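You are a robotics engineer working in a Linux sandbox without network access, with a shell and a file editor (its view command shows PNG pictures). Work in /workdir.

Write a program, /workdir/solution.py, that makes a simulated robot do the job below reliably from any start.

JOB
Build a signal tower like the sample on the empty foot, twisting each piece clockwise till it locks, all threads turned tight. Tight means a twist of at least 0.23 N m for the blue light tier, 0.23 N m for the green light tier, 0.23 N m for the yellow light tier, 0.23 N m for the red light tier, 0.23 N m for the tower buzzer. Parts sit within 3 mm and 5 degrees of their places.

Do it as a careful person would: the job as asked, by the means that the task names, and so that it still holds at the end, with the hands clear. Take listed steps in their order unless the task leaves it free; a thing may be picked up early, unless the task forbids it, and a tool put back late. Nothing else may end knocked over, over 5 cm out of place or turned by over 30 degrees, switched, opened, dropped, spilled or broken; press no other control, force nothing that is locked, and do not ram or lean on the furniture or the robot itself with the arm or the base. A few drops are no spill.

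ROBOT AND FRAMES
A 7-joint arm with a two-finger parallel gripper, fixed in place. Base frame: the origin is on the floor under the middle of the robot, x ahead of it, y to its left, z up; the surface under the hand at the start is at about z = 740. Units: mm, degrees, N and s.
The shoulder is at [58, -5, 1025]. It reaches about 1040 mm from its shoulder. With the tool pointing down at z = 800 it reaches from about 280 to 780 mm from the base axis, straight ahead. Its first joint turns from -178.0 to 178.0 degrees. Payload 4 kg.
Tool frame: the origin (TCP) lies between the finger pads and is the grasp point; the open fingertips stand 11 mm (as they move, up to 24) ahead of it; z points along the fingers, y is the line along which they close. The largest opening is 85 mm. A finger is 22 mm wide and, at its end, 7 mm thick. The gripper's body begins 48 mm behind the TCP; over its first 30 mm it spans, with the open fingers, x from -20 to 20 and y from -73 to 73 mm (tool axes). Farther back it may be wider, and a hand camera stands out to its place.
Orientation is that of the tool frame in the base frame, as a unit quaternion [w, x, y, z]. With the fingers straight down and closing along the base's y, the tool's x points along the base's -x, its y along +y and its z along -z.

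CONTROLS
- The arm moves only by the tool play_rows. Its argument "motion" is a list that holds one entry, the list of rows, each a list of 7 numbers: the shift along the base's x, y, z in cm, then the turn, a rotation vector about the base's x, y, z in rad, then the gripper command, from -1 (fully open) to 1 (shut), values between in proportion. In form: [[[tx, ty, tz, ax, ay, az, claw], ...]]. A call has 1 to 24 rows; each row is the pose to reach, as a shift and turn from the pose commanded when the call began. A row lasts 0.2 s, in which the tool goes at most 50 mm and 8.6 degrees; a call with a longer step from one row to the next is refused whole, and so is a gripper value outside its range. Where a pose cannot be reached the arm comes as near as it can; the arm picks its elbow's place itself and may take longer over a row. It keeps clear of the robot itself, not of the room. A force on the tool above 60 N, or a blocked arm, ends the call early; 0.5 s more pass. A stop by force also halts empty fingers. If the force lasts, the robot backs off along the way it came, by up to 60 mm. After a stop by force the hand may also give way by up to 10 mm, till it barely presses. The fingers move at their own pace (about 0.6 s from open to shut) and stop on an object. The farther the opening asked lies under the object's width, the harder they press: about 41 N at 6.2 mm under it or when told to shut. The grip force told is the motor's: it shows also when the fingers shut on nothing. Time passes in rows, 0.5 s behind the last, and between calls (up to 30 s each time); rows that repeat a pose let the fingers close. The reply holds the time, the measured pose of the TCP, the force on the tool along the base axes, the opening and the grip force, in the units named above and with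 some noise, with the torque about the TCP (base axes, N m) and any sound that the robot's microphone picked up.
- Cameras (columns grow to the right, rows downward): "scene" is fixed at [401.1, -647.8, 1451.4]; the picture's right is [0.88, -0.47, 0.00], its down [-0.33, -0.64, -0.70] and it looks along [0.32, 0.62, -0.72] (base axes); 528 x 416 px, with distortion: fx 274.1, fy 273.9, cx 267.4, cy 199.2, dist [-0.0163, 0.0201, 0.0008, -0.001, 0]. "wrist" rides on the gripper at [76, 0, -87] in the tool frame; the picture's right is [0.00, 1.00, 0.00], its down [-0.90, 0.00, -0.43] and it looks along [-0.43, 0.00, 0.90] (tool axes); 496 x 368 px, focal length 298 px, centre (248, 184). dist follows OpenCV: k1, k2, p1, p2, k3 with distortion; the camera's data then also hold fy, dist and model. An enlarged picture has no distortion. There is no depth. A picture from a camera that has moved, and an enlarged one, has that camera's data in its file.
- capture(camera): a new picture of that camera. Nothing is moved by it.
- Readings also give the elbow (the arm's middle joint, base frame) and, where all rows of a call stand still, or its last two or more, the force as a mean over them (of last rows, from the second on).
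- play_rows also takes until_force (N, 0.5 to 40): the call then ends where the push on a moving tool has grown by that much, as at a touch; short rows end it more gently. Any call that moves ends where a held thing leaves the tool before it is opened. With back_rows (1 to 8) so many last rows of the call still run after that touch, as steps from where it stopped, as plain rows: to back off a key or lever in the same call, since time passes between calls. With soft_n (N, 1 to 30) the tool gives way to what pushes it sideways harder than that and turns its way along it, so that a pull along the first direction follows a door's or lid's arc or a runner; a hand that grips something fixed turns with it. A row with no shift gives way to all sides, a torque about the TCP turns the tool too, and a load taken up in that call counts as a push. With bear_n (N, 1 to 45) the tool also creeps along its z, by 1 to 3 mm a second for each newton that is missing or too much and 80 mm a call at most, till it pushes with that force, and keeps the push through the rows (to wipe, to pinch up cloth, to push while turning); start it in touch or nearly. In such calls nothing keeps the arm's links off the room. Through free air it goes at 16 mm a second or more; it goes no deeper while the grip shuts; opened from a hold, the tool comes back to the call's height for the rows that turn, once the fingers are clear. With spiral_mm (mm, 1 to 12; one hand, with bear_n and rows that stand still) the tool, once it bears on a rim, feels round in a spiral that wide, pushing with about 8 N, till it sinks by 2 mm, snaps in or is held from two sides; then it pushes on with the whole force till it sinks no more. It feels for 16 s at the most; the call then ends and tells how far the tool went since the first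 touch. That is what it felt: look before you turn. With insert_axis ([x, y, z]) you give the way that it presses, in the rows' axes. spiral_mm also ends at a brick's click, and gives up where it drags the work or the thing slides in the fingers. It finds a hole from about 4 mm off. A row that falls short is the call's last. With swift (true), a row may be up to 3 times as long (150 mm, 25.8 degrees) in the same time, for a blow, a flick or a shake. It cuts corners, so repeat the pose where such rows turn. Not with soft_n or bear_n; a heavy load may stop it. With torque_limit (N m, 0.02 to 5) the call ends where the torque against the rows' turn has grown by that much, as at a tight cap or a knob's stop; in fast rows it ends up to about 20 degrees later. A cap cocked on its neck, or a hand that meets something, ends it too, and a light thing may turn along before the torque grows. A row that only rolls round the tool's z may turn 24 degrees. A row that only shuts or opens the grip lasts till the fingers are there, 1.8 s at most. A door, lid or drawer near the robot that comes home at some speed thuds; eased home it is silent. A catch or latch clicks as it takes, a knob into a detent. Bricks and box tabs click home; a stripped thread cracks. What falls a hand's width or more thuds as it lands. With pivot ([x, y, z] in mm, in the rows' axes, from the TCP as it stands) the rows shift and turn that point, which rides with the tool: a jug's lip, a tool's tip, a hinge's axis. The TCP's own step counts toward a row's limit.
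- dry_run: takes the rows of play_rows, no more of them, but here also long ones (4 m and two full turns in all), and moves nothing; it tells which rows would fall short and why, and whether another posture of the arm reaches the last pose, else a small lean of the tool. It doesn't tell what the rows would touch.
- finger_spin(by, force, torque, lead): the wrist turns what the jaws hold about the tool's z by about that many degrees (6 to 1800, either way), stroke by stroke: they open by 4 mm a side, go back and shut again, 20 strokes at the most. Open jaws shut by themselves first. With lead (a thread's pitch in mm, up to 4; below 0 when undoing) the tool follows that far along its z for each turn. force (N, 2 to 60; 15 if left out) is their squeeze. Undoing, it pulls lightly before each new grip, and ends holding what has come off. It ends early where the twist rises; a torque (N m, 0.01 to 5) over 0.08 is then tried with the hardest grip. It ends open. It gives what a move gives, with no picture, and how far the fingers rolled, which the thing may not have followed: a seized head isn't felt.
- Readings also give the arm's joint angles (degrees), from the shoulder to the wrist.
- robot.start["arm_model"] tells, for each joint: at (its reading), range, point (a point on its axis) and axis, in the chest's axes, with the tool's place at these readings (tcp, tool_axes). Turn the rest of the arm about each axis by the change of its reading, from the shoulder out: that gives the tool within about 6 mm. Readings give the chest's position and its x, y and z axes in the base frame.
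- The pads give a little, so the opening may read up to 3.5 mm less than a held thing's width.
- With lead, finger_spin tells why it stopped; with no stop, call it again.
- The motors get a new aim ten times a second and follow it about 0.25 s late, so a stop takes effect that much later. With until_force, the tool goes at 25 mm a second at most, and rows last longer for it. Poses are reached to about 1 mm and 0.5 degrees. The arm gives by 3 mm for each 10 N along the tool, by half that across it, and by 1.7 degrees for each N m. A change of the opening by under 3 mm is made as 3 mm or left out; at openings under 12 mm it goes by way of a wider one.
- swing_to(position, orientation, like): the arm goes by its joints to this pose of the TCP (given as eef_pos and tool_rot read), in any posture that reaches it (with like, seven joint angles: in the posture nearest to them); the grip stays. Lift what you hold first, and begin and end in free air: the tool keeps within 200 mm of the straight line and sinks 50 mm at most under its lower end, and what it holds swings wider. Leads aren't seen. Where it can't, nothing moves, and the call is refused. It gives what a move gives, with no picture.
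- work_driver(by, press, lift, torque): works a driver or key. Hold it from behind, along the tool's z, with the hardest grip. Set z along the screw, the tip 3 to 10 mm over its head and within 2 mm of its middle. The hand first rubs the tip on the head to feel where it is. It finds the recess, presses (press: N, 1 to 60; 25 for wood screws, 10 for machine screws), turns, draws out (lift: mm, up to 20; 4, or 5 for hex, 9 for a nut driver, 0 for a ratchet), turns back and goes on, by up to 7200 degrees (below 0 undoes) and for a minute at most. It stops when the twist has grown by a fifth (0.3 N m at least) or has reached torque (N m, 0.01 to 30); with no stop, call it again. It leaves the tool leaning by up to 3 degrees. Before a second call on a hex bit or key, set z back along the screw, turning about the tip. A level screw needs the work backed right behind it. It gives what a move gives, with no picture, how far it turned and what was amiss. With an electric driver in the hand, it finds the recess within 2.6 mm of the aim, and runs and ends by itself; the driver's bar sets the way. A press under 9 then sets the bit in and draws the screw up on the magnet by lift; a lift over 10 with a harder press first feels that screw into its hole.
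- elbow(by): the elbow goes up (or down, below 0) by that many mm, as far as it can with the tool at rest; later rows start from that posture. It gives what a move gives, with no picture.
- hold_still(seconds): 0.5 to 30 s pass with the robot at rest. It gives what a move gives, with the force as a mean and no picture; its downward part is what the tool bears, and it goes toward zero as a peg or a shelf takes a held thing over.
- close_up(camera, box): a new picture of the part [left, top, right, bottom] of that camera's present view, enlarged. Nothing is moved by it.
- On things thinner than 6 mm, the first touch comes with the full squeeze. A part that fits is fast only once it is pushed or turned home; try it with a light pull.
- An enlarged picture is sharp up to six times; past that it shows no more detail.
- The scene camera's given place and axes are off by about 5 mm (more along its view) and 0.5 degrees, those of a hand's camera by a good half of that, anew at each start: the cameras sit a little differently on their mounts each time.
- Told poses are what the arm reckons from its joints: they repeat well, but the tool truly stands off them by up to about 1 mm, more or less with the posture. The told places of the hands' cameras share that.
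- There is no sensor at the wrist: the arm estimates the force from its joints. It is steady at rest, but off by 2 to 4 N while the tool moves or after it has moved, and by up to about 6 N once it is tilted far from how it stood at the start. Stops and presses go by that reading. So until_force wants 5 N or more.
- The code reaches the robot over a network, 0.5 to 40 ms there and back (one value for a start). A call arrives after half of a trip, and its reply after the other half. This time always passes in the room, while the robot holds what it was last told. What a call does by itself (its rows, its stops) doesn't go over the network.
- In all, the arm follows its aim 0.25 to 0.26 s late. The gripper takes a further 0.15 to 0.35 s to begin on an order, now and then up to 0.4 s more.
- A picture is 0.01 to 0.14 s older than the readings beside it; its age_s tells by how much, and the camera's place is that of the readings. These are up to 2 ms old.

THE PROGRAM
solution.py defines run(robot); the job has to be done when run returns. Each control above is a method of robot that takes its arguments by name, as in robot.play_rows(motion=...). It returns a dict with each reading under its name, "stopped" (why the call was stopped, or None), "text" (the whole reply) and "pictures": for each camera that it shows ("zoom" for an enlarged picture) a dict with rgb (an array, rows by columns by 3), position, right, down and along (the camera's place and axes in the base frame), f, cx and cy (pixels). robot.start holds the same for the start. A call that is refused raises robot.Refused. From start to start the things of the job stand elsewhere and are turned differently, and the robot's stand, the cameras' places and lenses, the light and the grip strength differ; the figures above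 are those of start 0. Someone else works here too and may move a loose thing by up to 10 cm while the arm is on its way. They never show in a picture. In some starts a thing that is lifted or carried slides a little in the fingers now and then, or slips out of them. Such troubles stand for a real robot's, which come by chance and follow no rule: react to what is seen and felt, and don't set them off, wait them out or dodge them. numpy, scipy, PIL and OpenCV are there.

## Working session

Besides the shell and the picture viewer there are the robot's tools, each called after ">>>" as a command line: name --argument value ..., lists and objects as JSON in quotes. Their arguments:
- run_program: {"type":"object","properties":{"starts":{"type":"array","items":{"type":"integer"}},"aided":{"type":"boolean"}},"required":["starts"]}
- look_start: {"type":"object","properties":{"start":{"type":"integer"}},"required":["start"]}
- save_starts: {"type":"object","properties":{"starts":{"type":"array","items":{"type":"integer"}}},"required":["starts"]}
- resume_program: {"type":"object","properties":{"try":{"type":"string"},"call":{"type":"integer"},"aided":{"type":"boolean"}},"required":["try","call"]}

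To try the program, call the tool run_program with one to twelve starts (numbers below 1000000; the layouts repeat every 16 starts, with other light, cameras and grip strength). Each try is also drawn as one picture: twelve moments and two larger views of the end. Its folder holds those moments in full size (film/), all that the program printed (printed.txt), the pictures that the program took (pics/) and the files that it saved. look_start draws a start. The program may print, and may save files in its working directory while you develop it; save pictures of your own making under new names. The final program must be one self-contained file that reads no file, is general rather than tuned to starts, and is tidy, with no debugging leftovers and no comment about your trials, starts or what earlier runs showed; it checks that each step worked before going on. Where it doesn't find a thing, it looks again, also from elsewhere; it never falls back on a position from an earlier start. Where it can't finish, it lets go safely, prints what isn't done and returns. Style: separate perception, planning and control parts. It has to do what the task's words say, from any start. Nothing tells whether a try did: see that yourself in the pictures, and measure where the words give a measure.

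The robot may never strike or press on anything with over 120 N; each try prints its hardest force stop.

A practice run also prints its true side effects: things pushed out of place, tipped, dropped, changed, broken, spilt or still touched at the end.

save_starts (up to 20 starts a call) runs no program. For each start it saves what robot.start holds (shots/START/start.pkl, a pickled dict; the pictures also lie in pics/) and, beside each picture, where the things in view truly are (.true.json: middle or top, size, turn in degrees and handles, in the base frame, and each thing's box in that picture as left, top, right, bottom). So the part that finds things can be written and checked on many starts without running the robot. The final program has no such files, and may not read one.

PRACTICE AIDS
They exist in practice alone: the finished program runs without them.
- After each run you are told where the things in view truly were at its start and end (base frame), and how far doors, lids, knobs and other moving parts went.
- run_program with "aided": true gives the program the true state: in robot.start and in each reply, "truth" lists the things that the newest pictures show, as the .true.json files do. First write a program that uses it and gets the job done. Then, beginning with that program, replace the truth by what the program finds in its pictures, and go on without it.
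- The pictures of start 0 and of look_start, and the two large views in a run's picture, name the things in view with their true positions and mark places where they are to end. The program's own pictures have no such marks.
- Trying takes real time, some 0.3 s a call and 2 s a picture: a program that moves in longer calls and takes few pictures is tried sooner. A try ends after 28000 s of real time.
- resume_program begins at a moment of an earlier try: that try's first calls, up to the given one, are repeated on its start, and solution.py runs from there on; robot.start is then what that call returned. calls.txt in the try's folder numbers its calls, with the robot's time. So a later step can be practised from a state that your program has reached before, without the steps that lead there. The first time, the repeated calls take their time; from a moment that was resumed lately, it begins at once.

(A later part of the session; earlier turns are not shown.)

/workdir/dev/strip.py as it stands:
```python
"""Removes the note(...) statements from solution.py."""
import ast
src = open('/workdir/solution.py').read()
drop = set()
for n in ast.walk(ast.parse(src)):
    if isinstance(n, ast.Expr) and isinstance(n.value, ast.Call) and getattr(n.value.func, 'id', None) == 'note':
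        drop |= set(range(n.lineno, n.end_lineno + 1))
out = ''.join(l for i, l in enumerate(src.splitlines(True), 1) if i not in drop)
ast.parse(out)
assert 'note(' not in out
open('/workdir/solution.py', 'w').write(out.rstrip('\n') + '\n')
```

```bash
cd /workdir && cat mk.sh && ./mk.sh && wc solution.py && awk 'length>120' solution.py | wc -l && grep -cE "note\(|truth|open\(" solution.py; python -c "import ast;ast.parse(open('solution.py').read())"; sed -n 1,330p solution.py
```

```text
#!/bin/bash
cd /workdir; cat src/p[0-9]*.py > solution.py
if [ -n "$1" ]; then cat src/dev_tail.py >> solution.py; else python3 dev/strip.py; fi
if [ -n "$1" ] && [ "$1" != dev ]; then cat src/dev_$1.py >> solution.py; fi
python3 -c "import ast;ast.parse(open('solution.py').read())"
 1354  7736 66556 solution.py
0
0
"""Builds a signal tower like the sample on the empty foot.

Parts: the kit and geometry helpers, perception, planning, control, and the job that ties them
together. Lengths are in mm and angles in degrees, in the robot's base frame unless noted.
"""
import contextlib
import itertools
from collections import namedtuple

import cv2
import numpy as np
from scipy.optimize import least_squares, minimize
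from scipy.spatial.transform import Rotation

# ======================================================================================
# The kit, and geometry helpers
# ======================================================================================

RADIUS = 25.0           # of every piece
NECK = 6.0              # height of the threaded neck on the foot and on each tier
HOLLOW_RADIUS = 18.0    # of the socket in a piece's underside
TIER_BODY = 38.0        # a tier without its neck
BUZZER_HEIGHT = 29.0
FOOT_HEIGHT = 50.0      # from the table to the top of the foot's neck
THREAD_TURN = 90.0      # from where the thread takes to where it locks
THREAD_DROP = 2.0       # how far a piece sinks over that turn
TABLE_Z = 740.0         # roughly; the foot gives the exact height
COLOURS = ("blue", "green", "yellow", "red")
BUZZER, FOOT, OTHER = "buzzer", "foot", "other"

# The rings on top of a piece: their radii and width, a dot in the middle, the dark field round them.
Pattern = namedtuple("Pattern", "rings width dot field")
CONTACT = Pattern(rings=(10.6,), width=2.5, dot=3.9, field=16.0)
GRILLE = Pattern(rings=(5.6, 10.6, 15.6), width=1.5, dot=0.0, field=20.0)

# A piece's bands from its underside up: where they begin and end, their radius, and what they look like.
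DARK, TINTED = 1, 2
TIER_BANDS = ((0.0, 7.5, RADIUS, DARK), (7.5, 36.0, RADIUS, TINTED), (36.0, 38.0, RADIUS, DARK),
              (38.0, 44.0, 18.5, DARK))
BUZZER_BANDS = ((0.0, 26.0, RADIUS, DARK), (26.0, 29.0, 22.0, DARK))

UP = np.array([0.0, 0.0, 1.0])

Mark = namedtuple("Mark", "centre normal")   # the middle of a piece's top, and the way that top faces


def height_of(name):
    return {BUZZER: BUZZER_HEIGHT, FOOT: FOOT_HEIGHT}.get(name, TIER_BODY + NECK)


def pattern_of(name):
    return GRILLE if name == BUZZER else CONTACT


def middle_of(name, mark):
    return mark.centre - mark.normal * height_of(name) / 2


def resting(name, place, axis, table_z):
    """The mark of a piece that stands, lies or stands on its head with its middle over a place."""
    rise = height_of(name) / 2 if abs(axis[2]) > 0.5 else RADIUS
    return Mark(np.r_[place[:2], table_z + rise] + axis * height_of(name) / 2, axis)


def is_upright(mark):
    return mark.normal[2] > 0.85


def is_lying(mark):
    return abs(mark.normal[2]) < 0.5


def flipped(name, mark):
    return Mark(mark.centre - height_of(name) * mark.normal, -mark.normal)


def unit(vector):
    return vector / np.linalg.norm(vector)


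def wrap(angle):
    return (angle + 180.0) % 360.0 - 180.0


def turn(axis, angle):
    """Rotation matrix about a unit axis."""
    return Rotation.from_rotvec(np.radians(angle) * np.asarray(axis, float)).as_matrix()


def level(heading):
    """Horizontal unit vector."""
    return np.array([np.cos(np.radians(heading)), np.sin(np.radians(heading)), 0.0])


def heading_of(vector):
    return float(np.degrees(np.arctan2(vector[1], vector[0])))


def angle_between(a, b):
    return float(np.degrees(np.arccos(np.clip(unit(a) @ unit(b), -1.0, 1.0))))


def turn_onto(a, b):
    """The smallest rotation that takes direction a to direction b."""
    axis = np.cross(a, b)
    if np.linalg.norm(axis) < 1e-9:
        axis = np.cross(a, np.eye(3)[np.abs(a).argmin()])
    return turn(unit(axis), angle_between(a, b))


def plane_axes(normal):
    """Two unit vectors that span the plane with this normal."""
    return turn_onto(UP, normal).T[:2]


def flat_distance(a, b):
    return float(np.hypot(a[0] - b[0], a[1] - b[1]))


class Pose(namedtuple("Pose", "pos rot")):
    """A frame: its origin, and its axes as the columns of a matrix."""

    def to_world(self, local):
        return self.pos + np.asarray(local) @ self.rot.T

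    def to_local(self, point):
        return (np.asarray(point) - self.pos) @ self.rot

    def shifted(self, shift):
        return Pose(self.pos + shift, self.rot)

    def backed(self, distance):
        """Drawn back along its own z."""
        return self.shifted(-distance * self.rot[:, 2])

    def turned(self, rotation, pivot):
        return Pose(pivot + rotation @ (self.pos - pivot), rotation @ self.rot)


# ======================================================================================
# Perception
# ======================================================================================

class View:
    """A picture with its camera's place, corrected by the mount's error (shift, rotation vector)."""

    def __init__(self, picture, mount=np.zeros(6)):
        self.rgb = np.asarray(picture["rgb"], np.float32)
        self.size = np.array(self.rgb.shape[1::-1], float)
        self.focal = float(picture["f"])
        self.middle = np.array([picture["cx"], picture["cy"]], float)
        axes = np.column_stack([picture["right"], picture["down"], picture["along"]])
        self.told = Pose(np.array(picture["position"], float), Rotation.from_matrix(axes).as_matrix())
        self.pose = mounted(self.told, mount)

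    def project(self, points):
        local = self.pose.to_local(points)
        return self.middle + self.focal * local[..., :2] / np.maximum(local[..., 2:], 1e-3)

    def shows(self, points, margin=0.0):
        pixels = self.project(points)
        return np.all((pixels > margin) & (pixels < self.size - margin), axis=-1)

    def rays(self, pixels):
        flat = (np.asarray(pixels) - self.middle) / self.focal
        return np.concatenate([flat, np.ones_like(flat[..., :1])], axis=-1) @ self.pose.rot.T

    def on_plane(self, pixels, origin, normal):
        rays = self.rays(pixels)
        return self.pose.pos + rays * ((origin - self.pose.pos) @ normal / (rays @ normal))[..., None]

    def sample(self, points, image=None):
        """The picture's values (or those of an image like it) at a grid of points; 0 outside."""
        pixels = np.clip(self.project(points) - 0.5, -9.0, 9999.0).astype(np.float32)
        return cv2.remap(self.rgb if image is None else image, pixels[..., 0], pixels[..., 1], cv2.INTER_LINEAR)

    def pixel_size(self, point):
        return np.linalg.norm(point - self.pose.pos) / self.focal


def mounted(told, mount):
    return Pose(told.to_world(mount[:3]), told.rot @ Rotation.from_rotvec(mount[3:]).as_matrix())


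def plane_grid(origin, normal, half, step):
    steps = np.arange(-round(half / step), round(half / step) + 1) * step
    first, second = plane_axes(normal)
    return origin + steps[:, None, None] * first + steps[None, :, None] * second


def peaks(score, threshold, apart):
    """Indices of the local maxima above a threshold, best first."""
    highest = cv2.dilate(score, np.ones((apart, apart), np.uint8))
    found = np.argwhere((score >= highest) & (score > threshold))
    return sorted(map(tuple, found), key=lambda index: -score[index])


# ---- The ring patterns ----------------------------------------------------------------

def match_pattern(view, origin, normal, pattern, reach, step=0.5, threshold=0.45):
    """Points of a plane, within reach of its origin, where the picture looks like the pattern."""
    radii = np.linalg.norm(plane_grid(np.zeros(3), UP, pattern.field, step), axis=-1)
    ideal = (radii < pattern.dot).astype(np.float32)
    for ring in pattern.rings:
        ideal[np.abs(radii - ring) < pattern.width / 2] = 1.0
    ideal = cv2.GaussianBlur(ideal, (0, 0), max(0.6, 0.6 * view.pixel_size(origin)) / step)
    inside = (radii < pattern.field).astype(np.float32)
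    count = inside.sum()
    ideal = inside * (ideal - (ideal * inside).sum() / count)
    ideal /= np.linalg.norm(ideal)

    grid = plane_grid(origin, normal, reach + pattern.field, step)
    flat = np.log(view.sample(grid, np.ascontiguousarray(view.rgb[..., 0])) + 10.0)
    flat = cv2.GaussianBlur(flat, (0, 0), 0.4 / step) - 4.0
    spread = cv2.filter2D(flat * flat, -1, inside) - cv2.filter2D(flat, -1, inside) ** 2 / count
    score = cv2.filter2D(flat, -1, ideal) / np.sqrt(np.maximum(spread, 0.0) + 4e-4 * count)
    score[np.linalg.norm(grid - origin, axis=-1) > reach] = 0.0
    return [grid[index] for index in peaks(score, threshold, int(30 / step))]


def trace_rings(view, mark, pattern):
    """Pixels along the middle of each ring near a supposed mark, and each one's ring radius."""
    angles = np.linspace(0.0, 2 * np.pi, 72, endpoint=False)
    spokes = np.column_stack([np.cos(angles), np.sin(angles)]) @ plane_axes(mark.normal)
    across = np.linspace(-1.0, 1.0, 33) * (pattern.width + 1.0)
    red = cv2.GaussianBlur(view.rgb[..., 0], (0, 0), 1.0)
    pixels, radii = [], []
    for ring in pattern.rings:
        points = mark.centre + spokes[:, None] * (ring + across)[:, None]
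        profile = view.sample(points, red)
        floor, top = np.percentile(profile, 15, axis=1)[:, None], profile.max(axis=1)[:, None]
        weight = np.clip((profile - floor) / (top - floor + 1e-6), 0.3, 0.7) - 0.3
        ridge = (top[:, 0] > 1.15 * floor[:, 0] + 2.0) & (weight[:, [0, -1]].max(axis=1) < 0.1)
        ridge &= view.shows(points, 1.0).all(axis=1)
        offset = weight[ridge] @ across / weight[ridge].sum(axis=1)
        pixels.append(view.project(mark.centre + spokes[ridge] * (ring + offset)[:, None]))
        radii.append(np.full(ridge.sum(), ring))
    return np.concatenate(pixels), np.concatenate(radii)


def fit_mark(view, mark, pattern, free_tilt=False):
    """Refines a supposed mark from the shape and size of its rings; None if they aren't there.

    A ring looks the same with the mirrored tilt, so the tilt is freed last and has to stay near the supposed one.
    """
    needed, supposed = 0.6 * 72 * len(pattern.rings), mark.normal
    for unknowns in (3, 3, 5, 5, 5) if free_tilt else (3, 3, 3, 3):
        pixels, radii = trace_rings(view, mark, pattern)
        if len(radii) < 0.4 * needed:
            return None
        axes = plane_axes(mark.normal)

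        def moved(change):
            return Mark(mark.centre + change[:3], unit(mark.normal + change[3:] @ axes[:len(change) - 3]))

        def misfit(change):
            centre, normal = moved(change)
            return np.linalg.norm(view.on_plane(pixels, centre, normal) - centre, axis=1) - radii

        fit = least_squares(misfit, np.zeros(unknowns), loss="soft_l1", f_scale=0.1, max_nfev=40)
        mark = moved(fit.x)
    return mark if np.sum(np.abs(fit.fun) < 0.3) >= needed and angle_between(mark.normal, supposed) < 25.0 else None


def find_mark(view, origin, normal, pattern, reach, free_tilt=False, rises=(0.0,)):
    """The mark nearest to the origin, in or near the planes that lie by the rises above it."""
    for middle in origin + np.outer(rises, normal):
        spots = match_pattern(view, middle, normal, pattern, reach, threshold=0.3)[:4]
        for spot in sorted(spots, key=lambda spot: np.linalg.norm(spot - middle)):
            mark = fit_mark(view, Mark(spot, normal), pattern, free_tilt)
            if mark is not None and np.linalg.norm(mark.centre - spot) < 30.0:
                return mark
    return None


def solve_mount(sightings):
    """The hand camera's mounting error, and the place of a fixed mark that it saw from several poses.

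    Each sighting is the camera's told pose and the mark's place in the camera's own frame.
    """
    def misfit(unknown):
        errors = [unknown[:3] / 3.0, unknown[3:6] / np.radians(0.4)]
        for told, seen in sightings:
            error = mounted(told, unknown[:6]).to_local(unknown[6:]) - seen
            distance = np.linalg.norm(seen)
            along = error @ seen / distance
            errors += [(error - along * seen / distance) / (0.1 + 0.001 * distance), [along / (0.006 * distance)]]
        return np.concatenate(errors)

    told, seen = sightings[-1]
    unknown = least_squares(misfit, np.r_[np.zeros(6), told.to_world(seen)], loss="soft_l1", x_scale="jac").x
    return unknown[:6], unknown[6:]


# ---- Colours and outlines -------------------------------------------------------------

HUES = {"blue": (226, 26, 0.5), "green": (130, 40, 0.5), "yellow": (42, 14, 0.68), "red": (0, 16, 0.6)}
OUTWARD = np.array([level(heading) for heading in range(0, 360, 5)])
FINGER_OUTLINE = np.array([[12, 37, 16], [12, 46, 16], [-11, 37, 16], [-11, 37, -24], [14, 55, 4],
                           [14, 73, -30], [20, 73, -75], [-20, 32, -75]], float)   # open, in the tool's frame


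def colour_masks(rgb, paler=0.0):
    """One layer for each of COLOURS, by its hue, the tolerance of that, and its least saturation."""
    hue, saturation, value = cv2.split(cv2.cvtColor(cv2.GaussianBlur(rgb, (0, 0), 0.7), cv2.COLOR_RGB2HSV))
    layers = [(np.abs(wrap(hue - middle)) < tolerance) & (saturation > least - paler) & (value > 15.0)
              for middle, tolerance, least in map(HUES.get, COLOURS)]
    return np.dstack(layers).astype(np.float32)


def piece_mask(view):
    """Pixels that are dark or strongly coloured, as the pieces are and the table is not."""
    brightness = cv2.GaussianBlur(view.rgb.mean(axis=2), (0, 0), 0.7)
    return (brightness < 0.6 * np.percentile(brightness, 70)) | colour_masks(view.rgb).any(axis=2)


def paint(image, pixels, value):
    """Fills the convex hull of some pixels."""
    corners = np.rint(8.0 * (np.clip(pixels, -9999.0, 9999.0) - 0.5)).astype(np.int32)
    cv2.fillConvexPoly(image, cv2.convexHull(corners), value, shift=3)


def finger_mask(view, tool):
    mask = np.zeros(view.rgb.shape[:2], np.uint8)
    for side in (-1.0, 1.0):
        paint(mask, view.project(tool.to_world(FINGER_OUTLINE * [1.0, side, 1.0])), 1)
    return mask > 0


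def find_lumps(view, tool, table_z, reach=520.0, step=2.0):
```

>>> run_program --starts '[2001,2002,2003,2004,2005,2006,2007,2008,2009,2010,2011,2012]' --aided false

```text
start 2001: the program ran to its end; ended at 436 s after 349 calls; force stops 0; side effects: none; picture: runs/032_start2001/film.png
truly, at the start (base frame, mm): blue light tier middle [65.0, -631.0, 762.0], turned 92.0 degrees; green light tier middle [168.0, -494.0, 762.0], turned 114.0 degrees; yellow light tier middle [323.0, -639.0, 762.0], turned -140.0 degrees; red light tier middle [222.0, -746.0, 762.0], turned 145.0 degrees; tower buzzer middle [503.0, -532.0, 754.0], turned -157.0 degrees; white light tier middle [-30.0, -578.0, 762.0], turned 180.0 degrees
truly, at the end (base frame, mm): blue light tier middle [220.0, -598.0, 806.0], turned 83.0 degrees; green light tier middle [220.0, -598.0, 844.0], turned 67.0 degrees; yellow light tier middle [220.0, -598.0, 883.0], turned 131.0 degrees; red light tier middle [220.0, -598.0, 921.0], turned 156.0 degrees; tower buzzer middle [220.0, -598.0, 951.0], turned 148.0 degrees; white light tier middle [-30.0, -578.0, 762.0], turned 180.0 degrees
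Setback with the blue piece: stopped in row 6: the held thing left the tool; the commanded pose is now the measured one.
Setback with the blue piece: stopped in row 6: the held thing left the tool; the commanded pose is now the measured one.
The tower is built and tight: blue, green, yellow, red, buzzer

start 2002: the program ran to its end; ended at 284 s after 234 calls; force stops 0; side effects: none; picture: runs/032_start2002/film.png
truly, at the start (base frame, mm): blue light tier middle [437.0, 5.0, 762.0], turned -180.0 degrees; green light tier middle [745.0, -14.0, 762.0], turned -12.0 degrees; yellow light tier middle [616.0, -87.0, 762.0], turned -119.0 degrees; red light tier middle [540.0, 112.0, 762.0], turned 63.0 degrees; tower buzzer middle [632.0, 345.0, 754.0], turned -122.0 degrees
truly, at the end (base frame, mm): blue light tier middle [648.0, 70.0, 806.0], turned 151.0 degrees; green light tier middle [648.0, 70.0, 844.0], turned 22.0 degrees; yellow light tier middle [648.0, 70.0, 883.0], turned -108.0 degrees; red light tier middle [648.0, 70.0, 921.0], turned -108.0 degrees; tower buzzer middle [648.0, 70.0, 951.0], turned 178.0 degrees; white light tier middle [628.0, -180.0, 762.0], turned -90.0 degrees
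The tower is built and tight: blue, green, yellow, red, buzzer

start 2003: the program ran to its end; ended at 253 s after 212 calls; force stops 0; side effects: none; picture: runs/032_start2003/film.png
truly, at the start (base frame, mm): blue light tier middle [690.0, -56.0, 762.0], turned 83.0 degrees; green light tier middle [511.0, -31.0, 762.0], turned 146.0 degrees; yellow light tier middle [584.0, 210.0, 762.0], turned -165.0 degrees; red light tier middle [773.0, -88.0, 762.0], turned 73.0 degrees; tower buzzer middle [776.0, 77.0, 754.0], turned 50.0 degrees
truly, at the end (base frame, mm): blue light tier middle [648.0, 70.0, 806.0], turned 108.0 degrees; green light tier middle [648.0, 70.0, 844.0], turned 122.0 degrees; yellow light tier middle [648.0, 70.0, 883.0], turned 144.0 degrees; red light tier middle [648.0, 70.0, 921.0], turned 37.0 degrees; tower buzzer middle [648.0, 70.0, 951.0], turned 16.0 degrees; white light tier middle [628.0, -180.0, 762.0], turned -90.0 degrees
The tower is built and tight: blue, green, yellow, red, buzzer

start 2004: the program ran to its end; ended at 292 s after 246 calls; force stops 0; side effects: none; picture: runs/032_start2004/film.png
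truly, at the start (base frame, mm): blue light tier middle [785.0, 34.0, 762.0], turned 157.0 degrees; green light tier middle [694.0, -182.0, 762.0], turned -52.0 degrees; yellow light tier middle [611.0, -128.0, 762.0], turned -81.0 degrees; red light tier middle [877.0, 159.0, 762.0], turned 47.0 degrees; tower buzzer middle [654.0, 285.0, 754.0], turned 40.0 degrees
truly, at the end (base frame, mm): blue light tier middle [648.0, -30.0, 806.0], turned 116.0 degrees; green light tier middle [648.0, -30.0, 844.0], turned -73.0 degrees; yellow light tier middle [648.0, -30.0, 883.0], turned -1.0 degrees; red light tier middle [648.0, -30.0, 921.0], turned -2.0 degrees; tower buzzer middle [648.0, -30.0, 951.0], turned -23.0 degrees; white light tier middle [628.0, -280.0, 762.0], turned -90.0 degrees
The tower is built and tight: blue, green, yellow, red, buzzer

start 2005: the program ran to its end; ended at 274 s after 227 calls; force stops 0; side effects: none; picture: runs/032_start2005/film.png
truly, at the start (base frame, mm): blue light tier middle [684.0, -74.0, 762.0], turned -153.0 degrees; green light tier middle [772.0, 100.0, 762.0], turned 2.0 degrees; yellow light tier middle [487.0, 11.0, 762.0], turned -96.0 degrees; red light tier middle [597.0, 208.0, 762.0], turned -41.0 degrees; tower buzzer middle [570.0, 331.0, 754.0], turned 15.0 degrees; white light tier middle [628.0, -180.0, 762.0], turned -90.0 degrees
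truly, at the end (base frame, mm): blue light tier middle [648.0, 70.0, 806.0], turned -144.0 degrees; green light tier middle [648.0, 70.0, 844.0], turned -34.0 degrees; yellow light tier middle [648.0, 70.0, 883.0], turned -126.0 degrees; red light tier middle [648.0, 70.0, 921.0], turned -45.0 degrees; tower buzzer middle [648.0, 70.0, 951.0], turned -45.0 degrees; white light tier middle [628.0, -180.0, 762.0], turned -90.0 degrees
The tower is built and tight: blue, green, yellow, red, buzzer

start 2006: the program ran to its end; ended at 265 s after 217 calls; force stops 0; side effects: none; picture: runs/032_start2006/film.png
truly, at the start (base frame, mm): blue light tier middle [839.0, -224.0, 762.0], turned -69.0 degrees; green light tier middle [684.0, 146.0, 762.0], turned -15.0 degrees; yellow light tier middle [719.0, -143.0, 762.0], turned 124.0 degrees; red light tier middle [607.0, 183.0, 762.0], turned 11.0 degrees; tower buzzer middle [489.0, 244.0, 754.0], turned -25.0 degrees
truly, at the end (base frame, mm): blue light tier middle [698.0, 20.0, 806.0], turned -87.0 degrees; green light tier middle [698.0, 20.0, 844.0], turned 13.0 degrees; yellow light tier middle [698.0, 20.0, 883.0], turned 107.0 degrees; red light tier middle [698.0, 20.0, 921.0], turned -42.0 degrees; tower buzzer middle [698.0, 20.0, 951.0], turned -87.0 degrees
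The tower is built and tight: blue, green, yellow, red, buzzer

start 2007: the program ran to its end; ended at 276 s after 227 calls; force stops 0; side effects: none; picture: runs/032_start2007/film.png
truly, at the start (base frame, mm): blue light tier middle [77.0, -479.0, 762.0], turned -64.0 degrees; green light tier middle [322.0, -682.0, 762.0], turned 34.0 degrees; yellow light tier middle [8.0, -583.0, 762.0], turned -1.0 degrees; red light tier middle [128.0, -753.0, 762.0], turned 149.0 degrees; tower buzzer middle [442.0, -592.0, 754.0], turned 96.0 degrees; white light tier middle [-130.0, -578.0, 762.0], turned 180.0 degrees
truly, at the end (base frame, mm): blue light tier middle [120.0, -598.0, 806.0], turned -94.0 degrees; green light tier middle [120.0, -598.0, 844.0], turned -17.0 degrees; yellow light tier middle [120.0, -598.0, 883.0], turned 65.0 degrees; red light tier middle [120.0, -598.0, 921.0], turned 114.0 degrees; tower buzzer middle [120.0, -598.0, 951.0], turned 34.0 degrees; white light tier middle [-130.0, -578.0, 762.0], turned 180.0 degrees
The tower is built and tight: blue, green, yellow, red, buzzer

start 2008: the program ran to its end; ended at 296 s after 241 calls; force stops 0; side effects: none; picture: runs/032_start2008/film.png
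truly, at the start (base frame, mm): blue light tier middle [664.0, -137.0, 762.0], turned -91.0 degrees; green light tier middle [631.0, 228.0, 762.0], turned 40.0 degrees; yellow light tier middle [576.0, -130.0, 762.0], turned 17.0 degrees; red light tier middle [736.0, -188.0, 762.0], turned -178.0 degrees; tower buzzer middle [788.0, 180.0, 754.0], turned -19.0 degrees
truly, at the end (base frame, mm): blue light tier middle [648.0, -30.0, 806.0], turned 109.0 degrees; green light tier middle [648.0, -30.0, 844.0], turned -34.0 degrees; yellow light tier middle [648.0, -30.0, 883.0], turned 98.0 degrees; red light tier middle [648.0, -30.0, 921.0], turned 160.0 degrees; tower buzzer middle [648.0, -30.0, 951.0], turned -71.0 degrees; white light tier middle [628.0, -280.0, 762.0], turned -90.0 degrees
The tower is built and tight: blue, green, yellow, red, buzzer

start 2009: the program ran to its end; ended at 282 s after 251 calls; force stops 0; side effects: none; picture: runs/032_start2009/film.png
truly, at the start (base frame, mm): blue light tier middle [765.0, 23.0, 762.0], turned 109.0 degrees; green light tier middle [475.0, 302.0, 762.0], turned 95.0 degrees; yellow light tier middle [742.0, 242.0, 762.0], turned -22.0 degrees; red light tier middle [562.0, 300.0, 762.0], turned 103.0 degrees; tower buzzer middle [608.0, 404.0, 754.0], turned 9.0 degrees; white light tier middle [628.0, -80.0, 762.0], turned -90.0 degrees
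truly, at the end (base frame, mm): blue light tier middle [648.0, 170.0, 806.0], turned 103.0 degrees; green light tier middle [648.0, 170.0, 844.0], turned 38.0 degrees; yellow light tier middle [648.0, 170.0, 883.0], turned -61.0 degrees; red light tier middle [648.0, 170.0, 921.0], turned 54.0 degrees; tower buzzer middle [648.0, 170.0, 951.0], turned -47.0 degrees; white light tier middle [628.0, -80.0, 762.0], turned -90.0 degrees
The tower is built and tight: blue, green, yellow, red, buzzer

start 2010: the program ran to its end; ended at 269 s after 242 calls; force stops 0; side effects: none; picture: runs/032_start2010/film.png
truly, at the start (base frame, mm): blue light tier middle [641.0, -107.0, 762.0], turned -71.0 degrees; green light tier middle [567.0, 177.0, 762.0], turned 167.0 degrees; yellow light tier middle [535.0, 4.0, 762.0], turned -43.0 degrees; red light tier middle [742.0, -85.0, 762.0], turned 113.0 degrees; tower buzzer middle [690.0, 137.0, 754.0], turned 40.0 degrees
truly, at the end (base frame, mm): blue light tier middle [648.0, 20.0, 806.0], turned -170.0 degrees; green light tier middle [648.0, 20.0, 844.0], turned 114.0 degrees; yellow light tier middle [648.0, 20.0, 883.0], turned -91.0 degrees; red light tier middle [648.0, 20.0, 921.0], turned 131.0 degrees; tower buzzer middle [648.0, 20.0, 951.0], turned -49.0 degrees; white light tier middle [628.0, -230.0, 762.0], turned -90.0 degrees
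The tower is built and tight: blue, green, yellow, red, buzzer

start 2011: the program ran to its end; ended at 274 s after 228 calls; force stops 0; side effects: none; picture: runs/032_start2011/film.png
truly, at the start (base frame, mm): blue light tier middle [847.0, -90.0, 762.0], turned -114.0 degrees; green light tier middle [754.0, 121.0, 762.0], turned 107.0 degrees; yellow light tier middle [572.0, 39.0, 762.0], turned 19.0 degrees; red light tier middle [614.0, -274.0, 762.0], turned 25.0 degrees; tower buzzer middle [730.0, -49.0, 754.0], turned -175.0 degrees; white light tier middle [628.0, -380.0, 762.0], turned -90.0 degrees
truly, at the end (base frame, mm): blue light tier middle [648.0, -130.0, 806.0], turned -151.0 degrees; green light tier middle [648.0, -130.0, 844.0], turned 47.0 degrees; yellow light tier middle [648.0, -130.0, 883.0], turned -33.0 degrees; red light tier middle [648.0, -130.0, 921.0], turned 34.0 degrees; tower buzzer middle [648.0, -130.0, 951.0], turned 98.0 degrees
The tower is built and tight: blue, green, yellow, red, buzzer

start 2012: the program ran to its end; ended at 267 s after 221 calls; force stops 0; side effects: none; picture: runs/032_start2012/film.png
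truly, at the start (base frame, mm): blue light tier middle [445.0, -138.0, 762.0], turned 114.0 degrees; green light tier middle [694.0, 137.0, 762.0], turned -118.0 degrees; yellow light tier middle [750.0, -303.0, 762.0], turned -102.0 degrees; red light tier middle [786.0, 5.0, 762.0], turned 83.0 degrees; tower buzzer middle [476.0, 81.0, 754.0], turned -40.0 degrees; white light tier middle [628.0, -280.0, 762.0], turned -90.0 degrees
truly, at the end (base frame, mm): blue light tier middle [648.0, -30.0, 806.0], turned 95.0 degrees; green light tier middle [648.0, -30.0, 844.0], turned -169.0 degrees; yellow light tier middle [648.0, -30.0, 883.0], turned -116.0 degrees; red light tier middle [648.0, -30.0, 921.0], turned 44.0 degrees; tower buzzer middle [648.0, -30.0, 951.0], turned -89.0 degrees; white light tier middle [628.0, -280.0, 762.0], turned -90.0 degrees
The tower is built and tight: blue, green, yellow, red, buzzer
```

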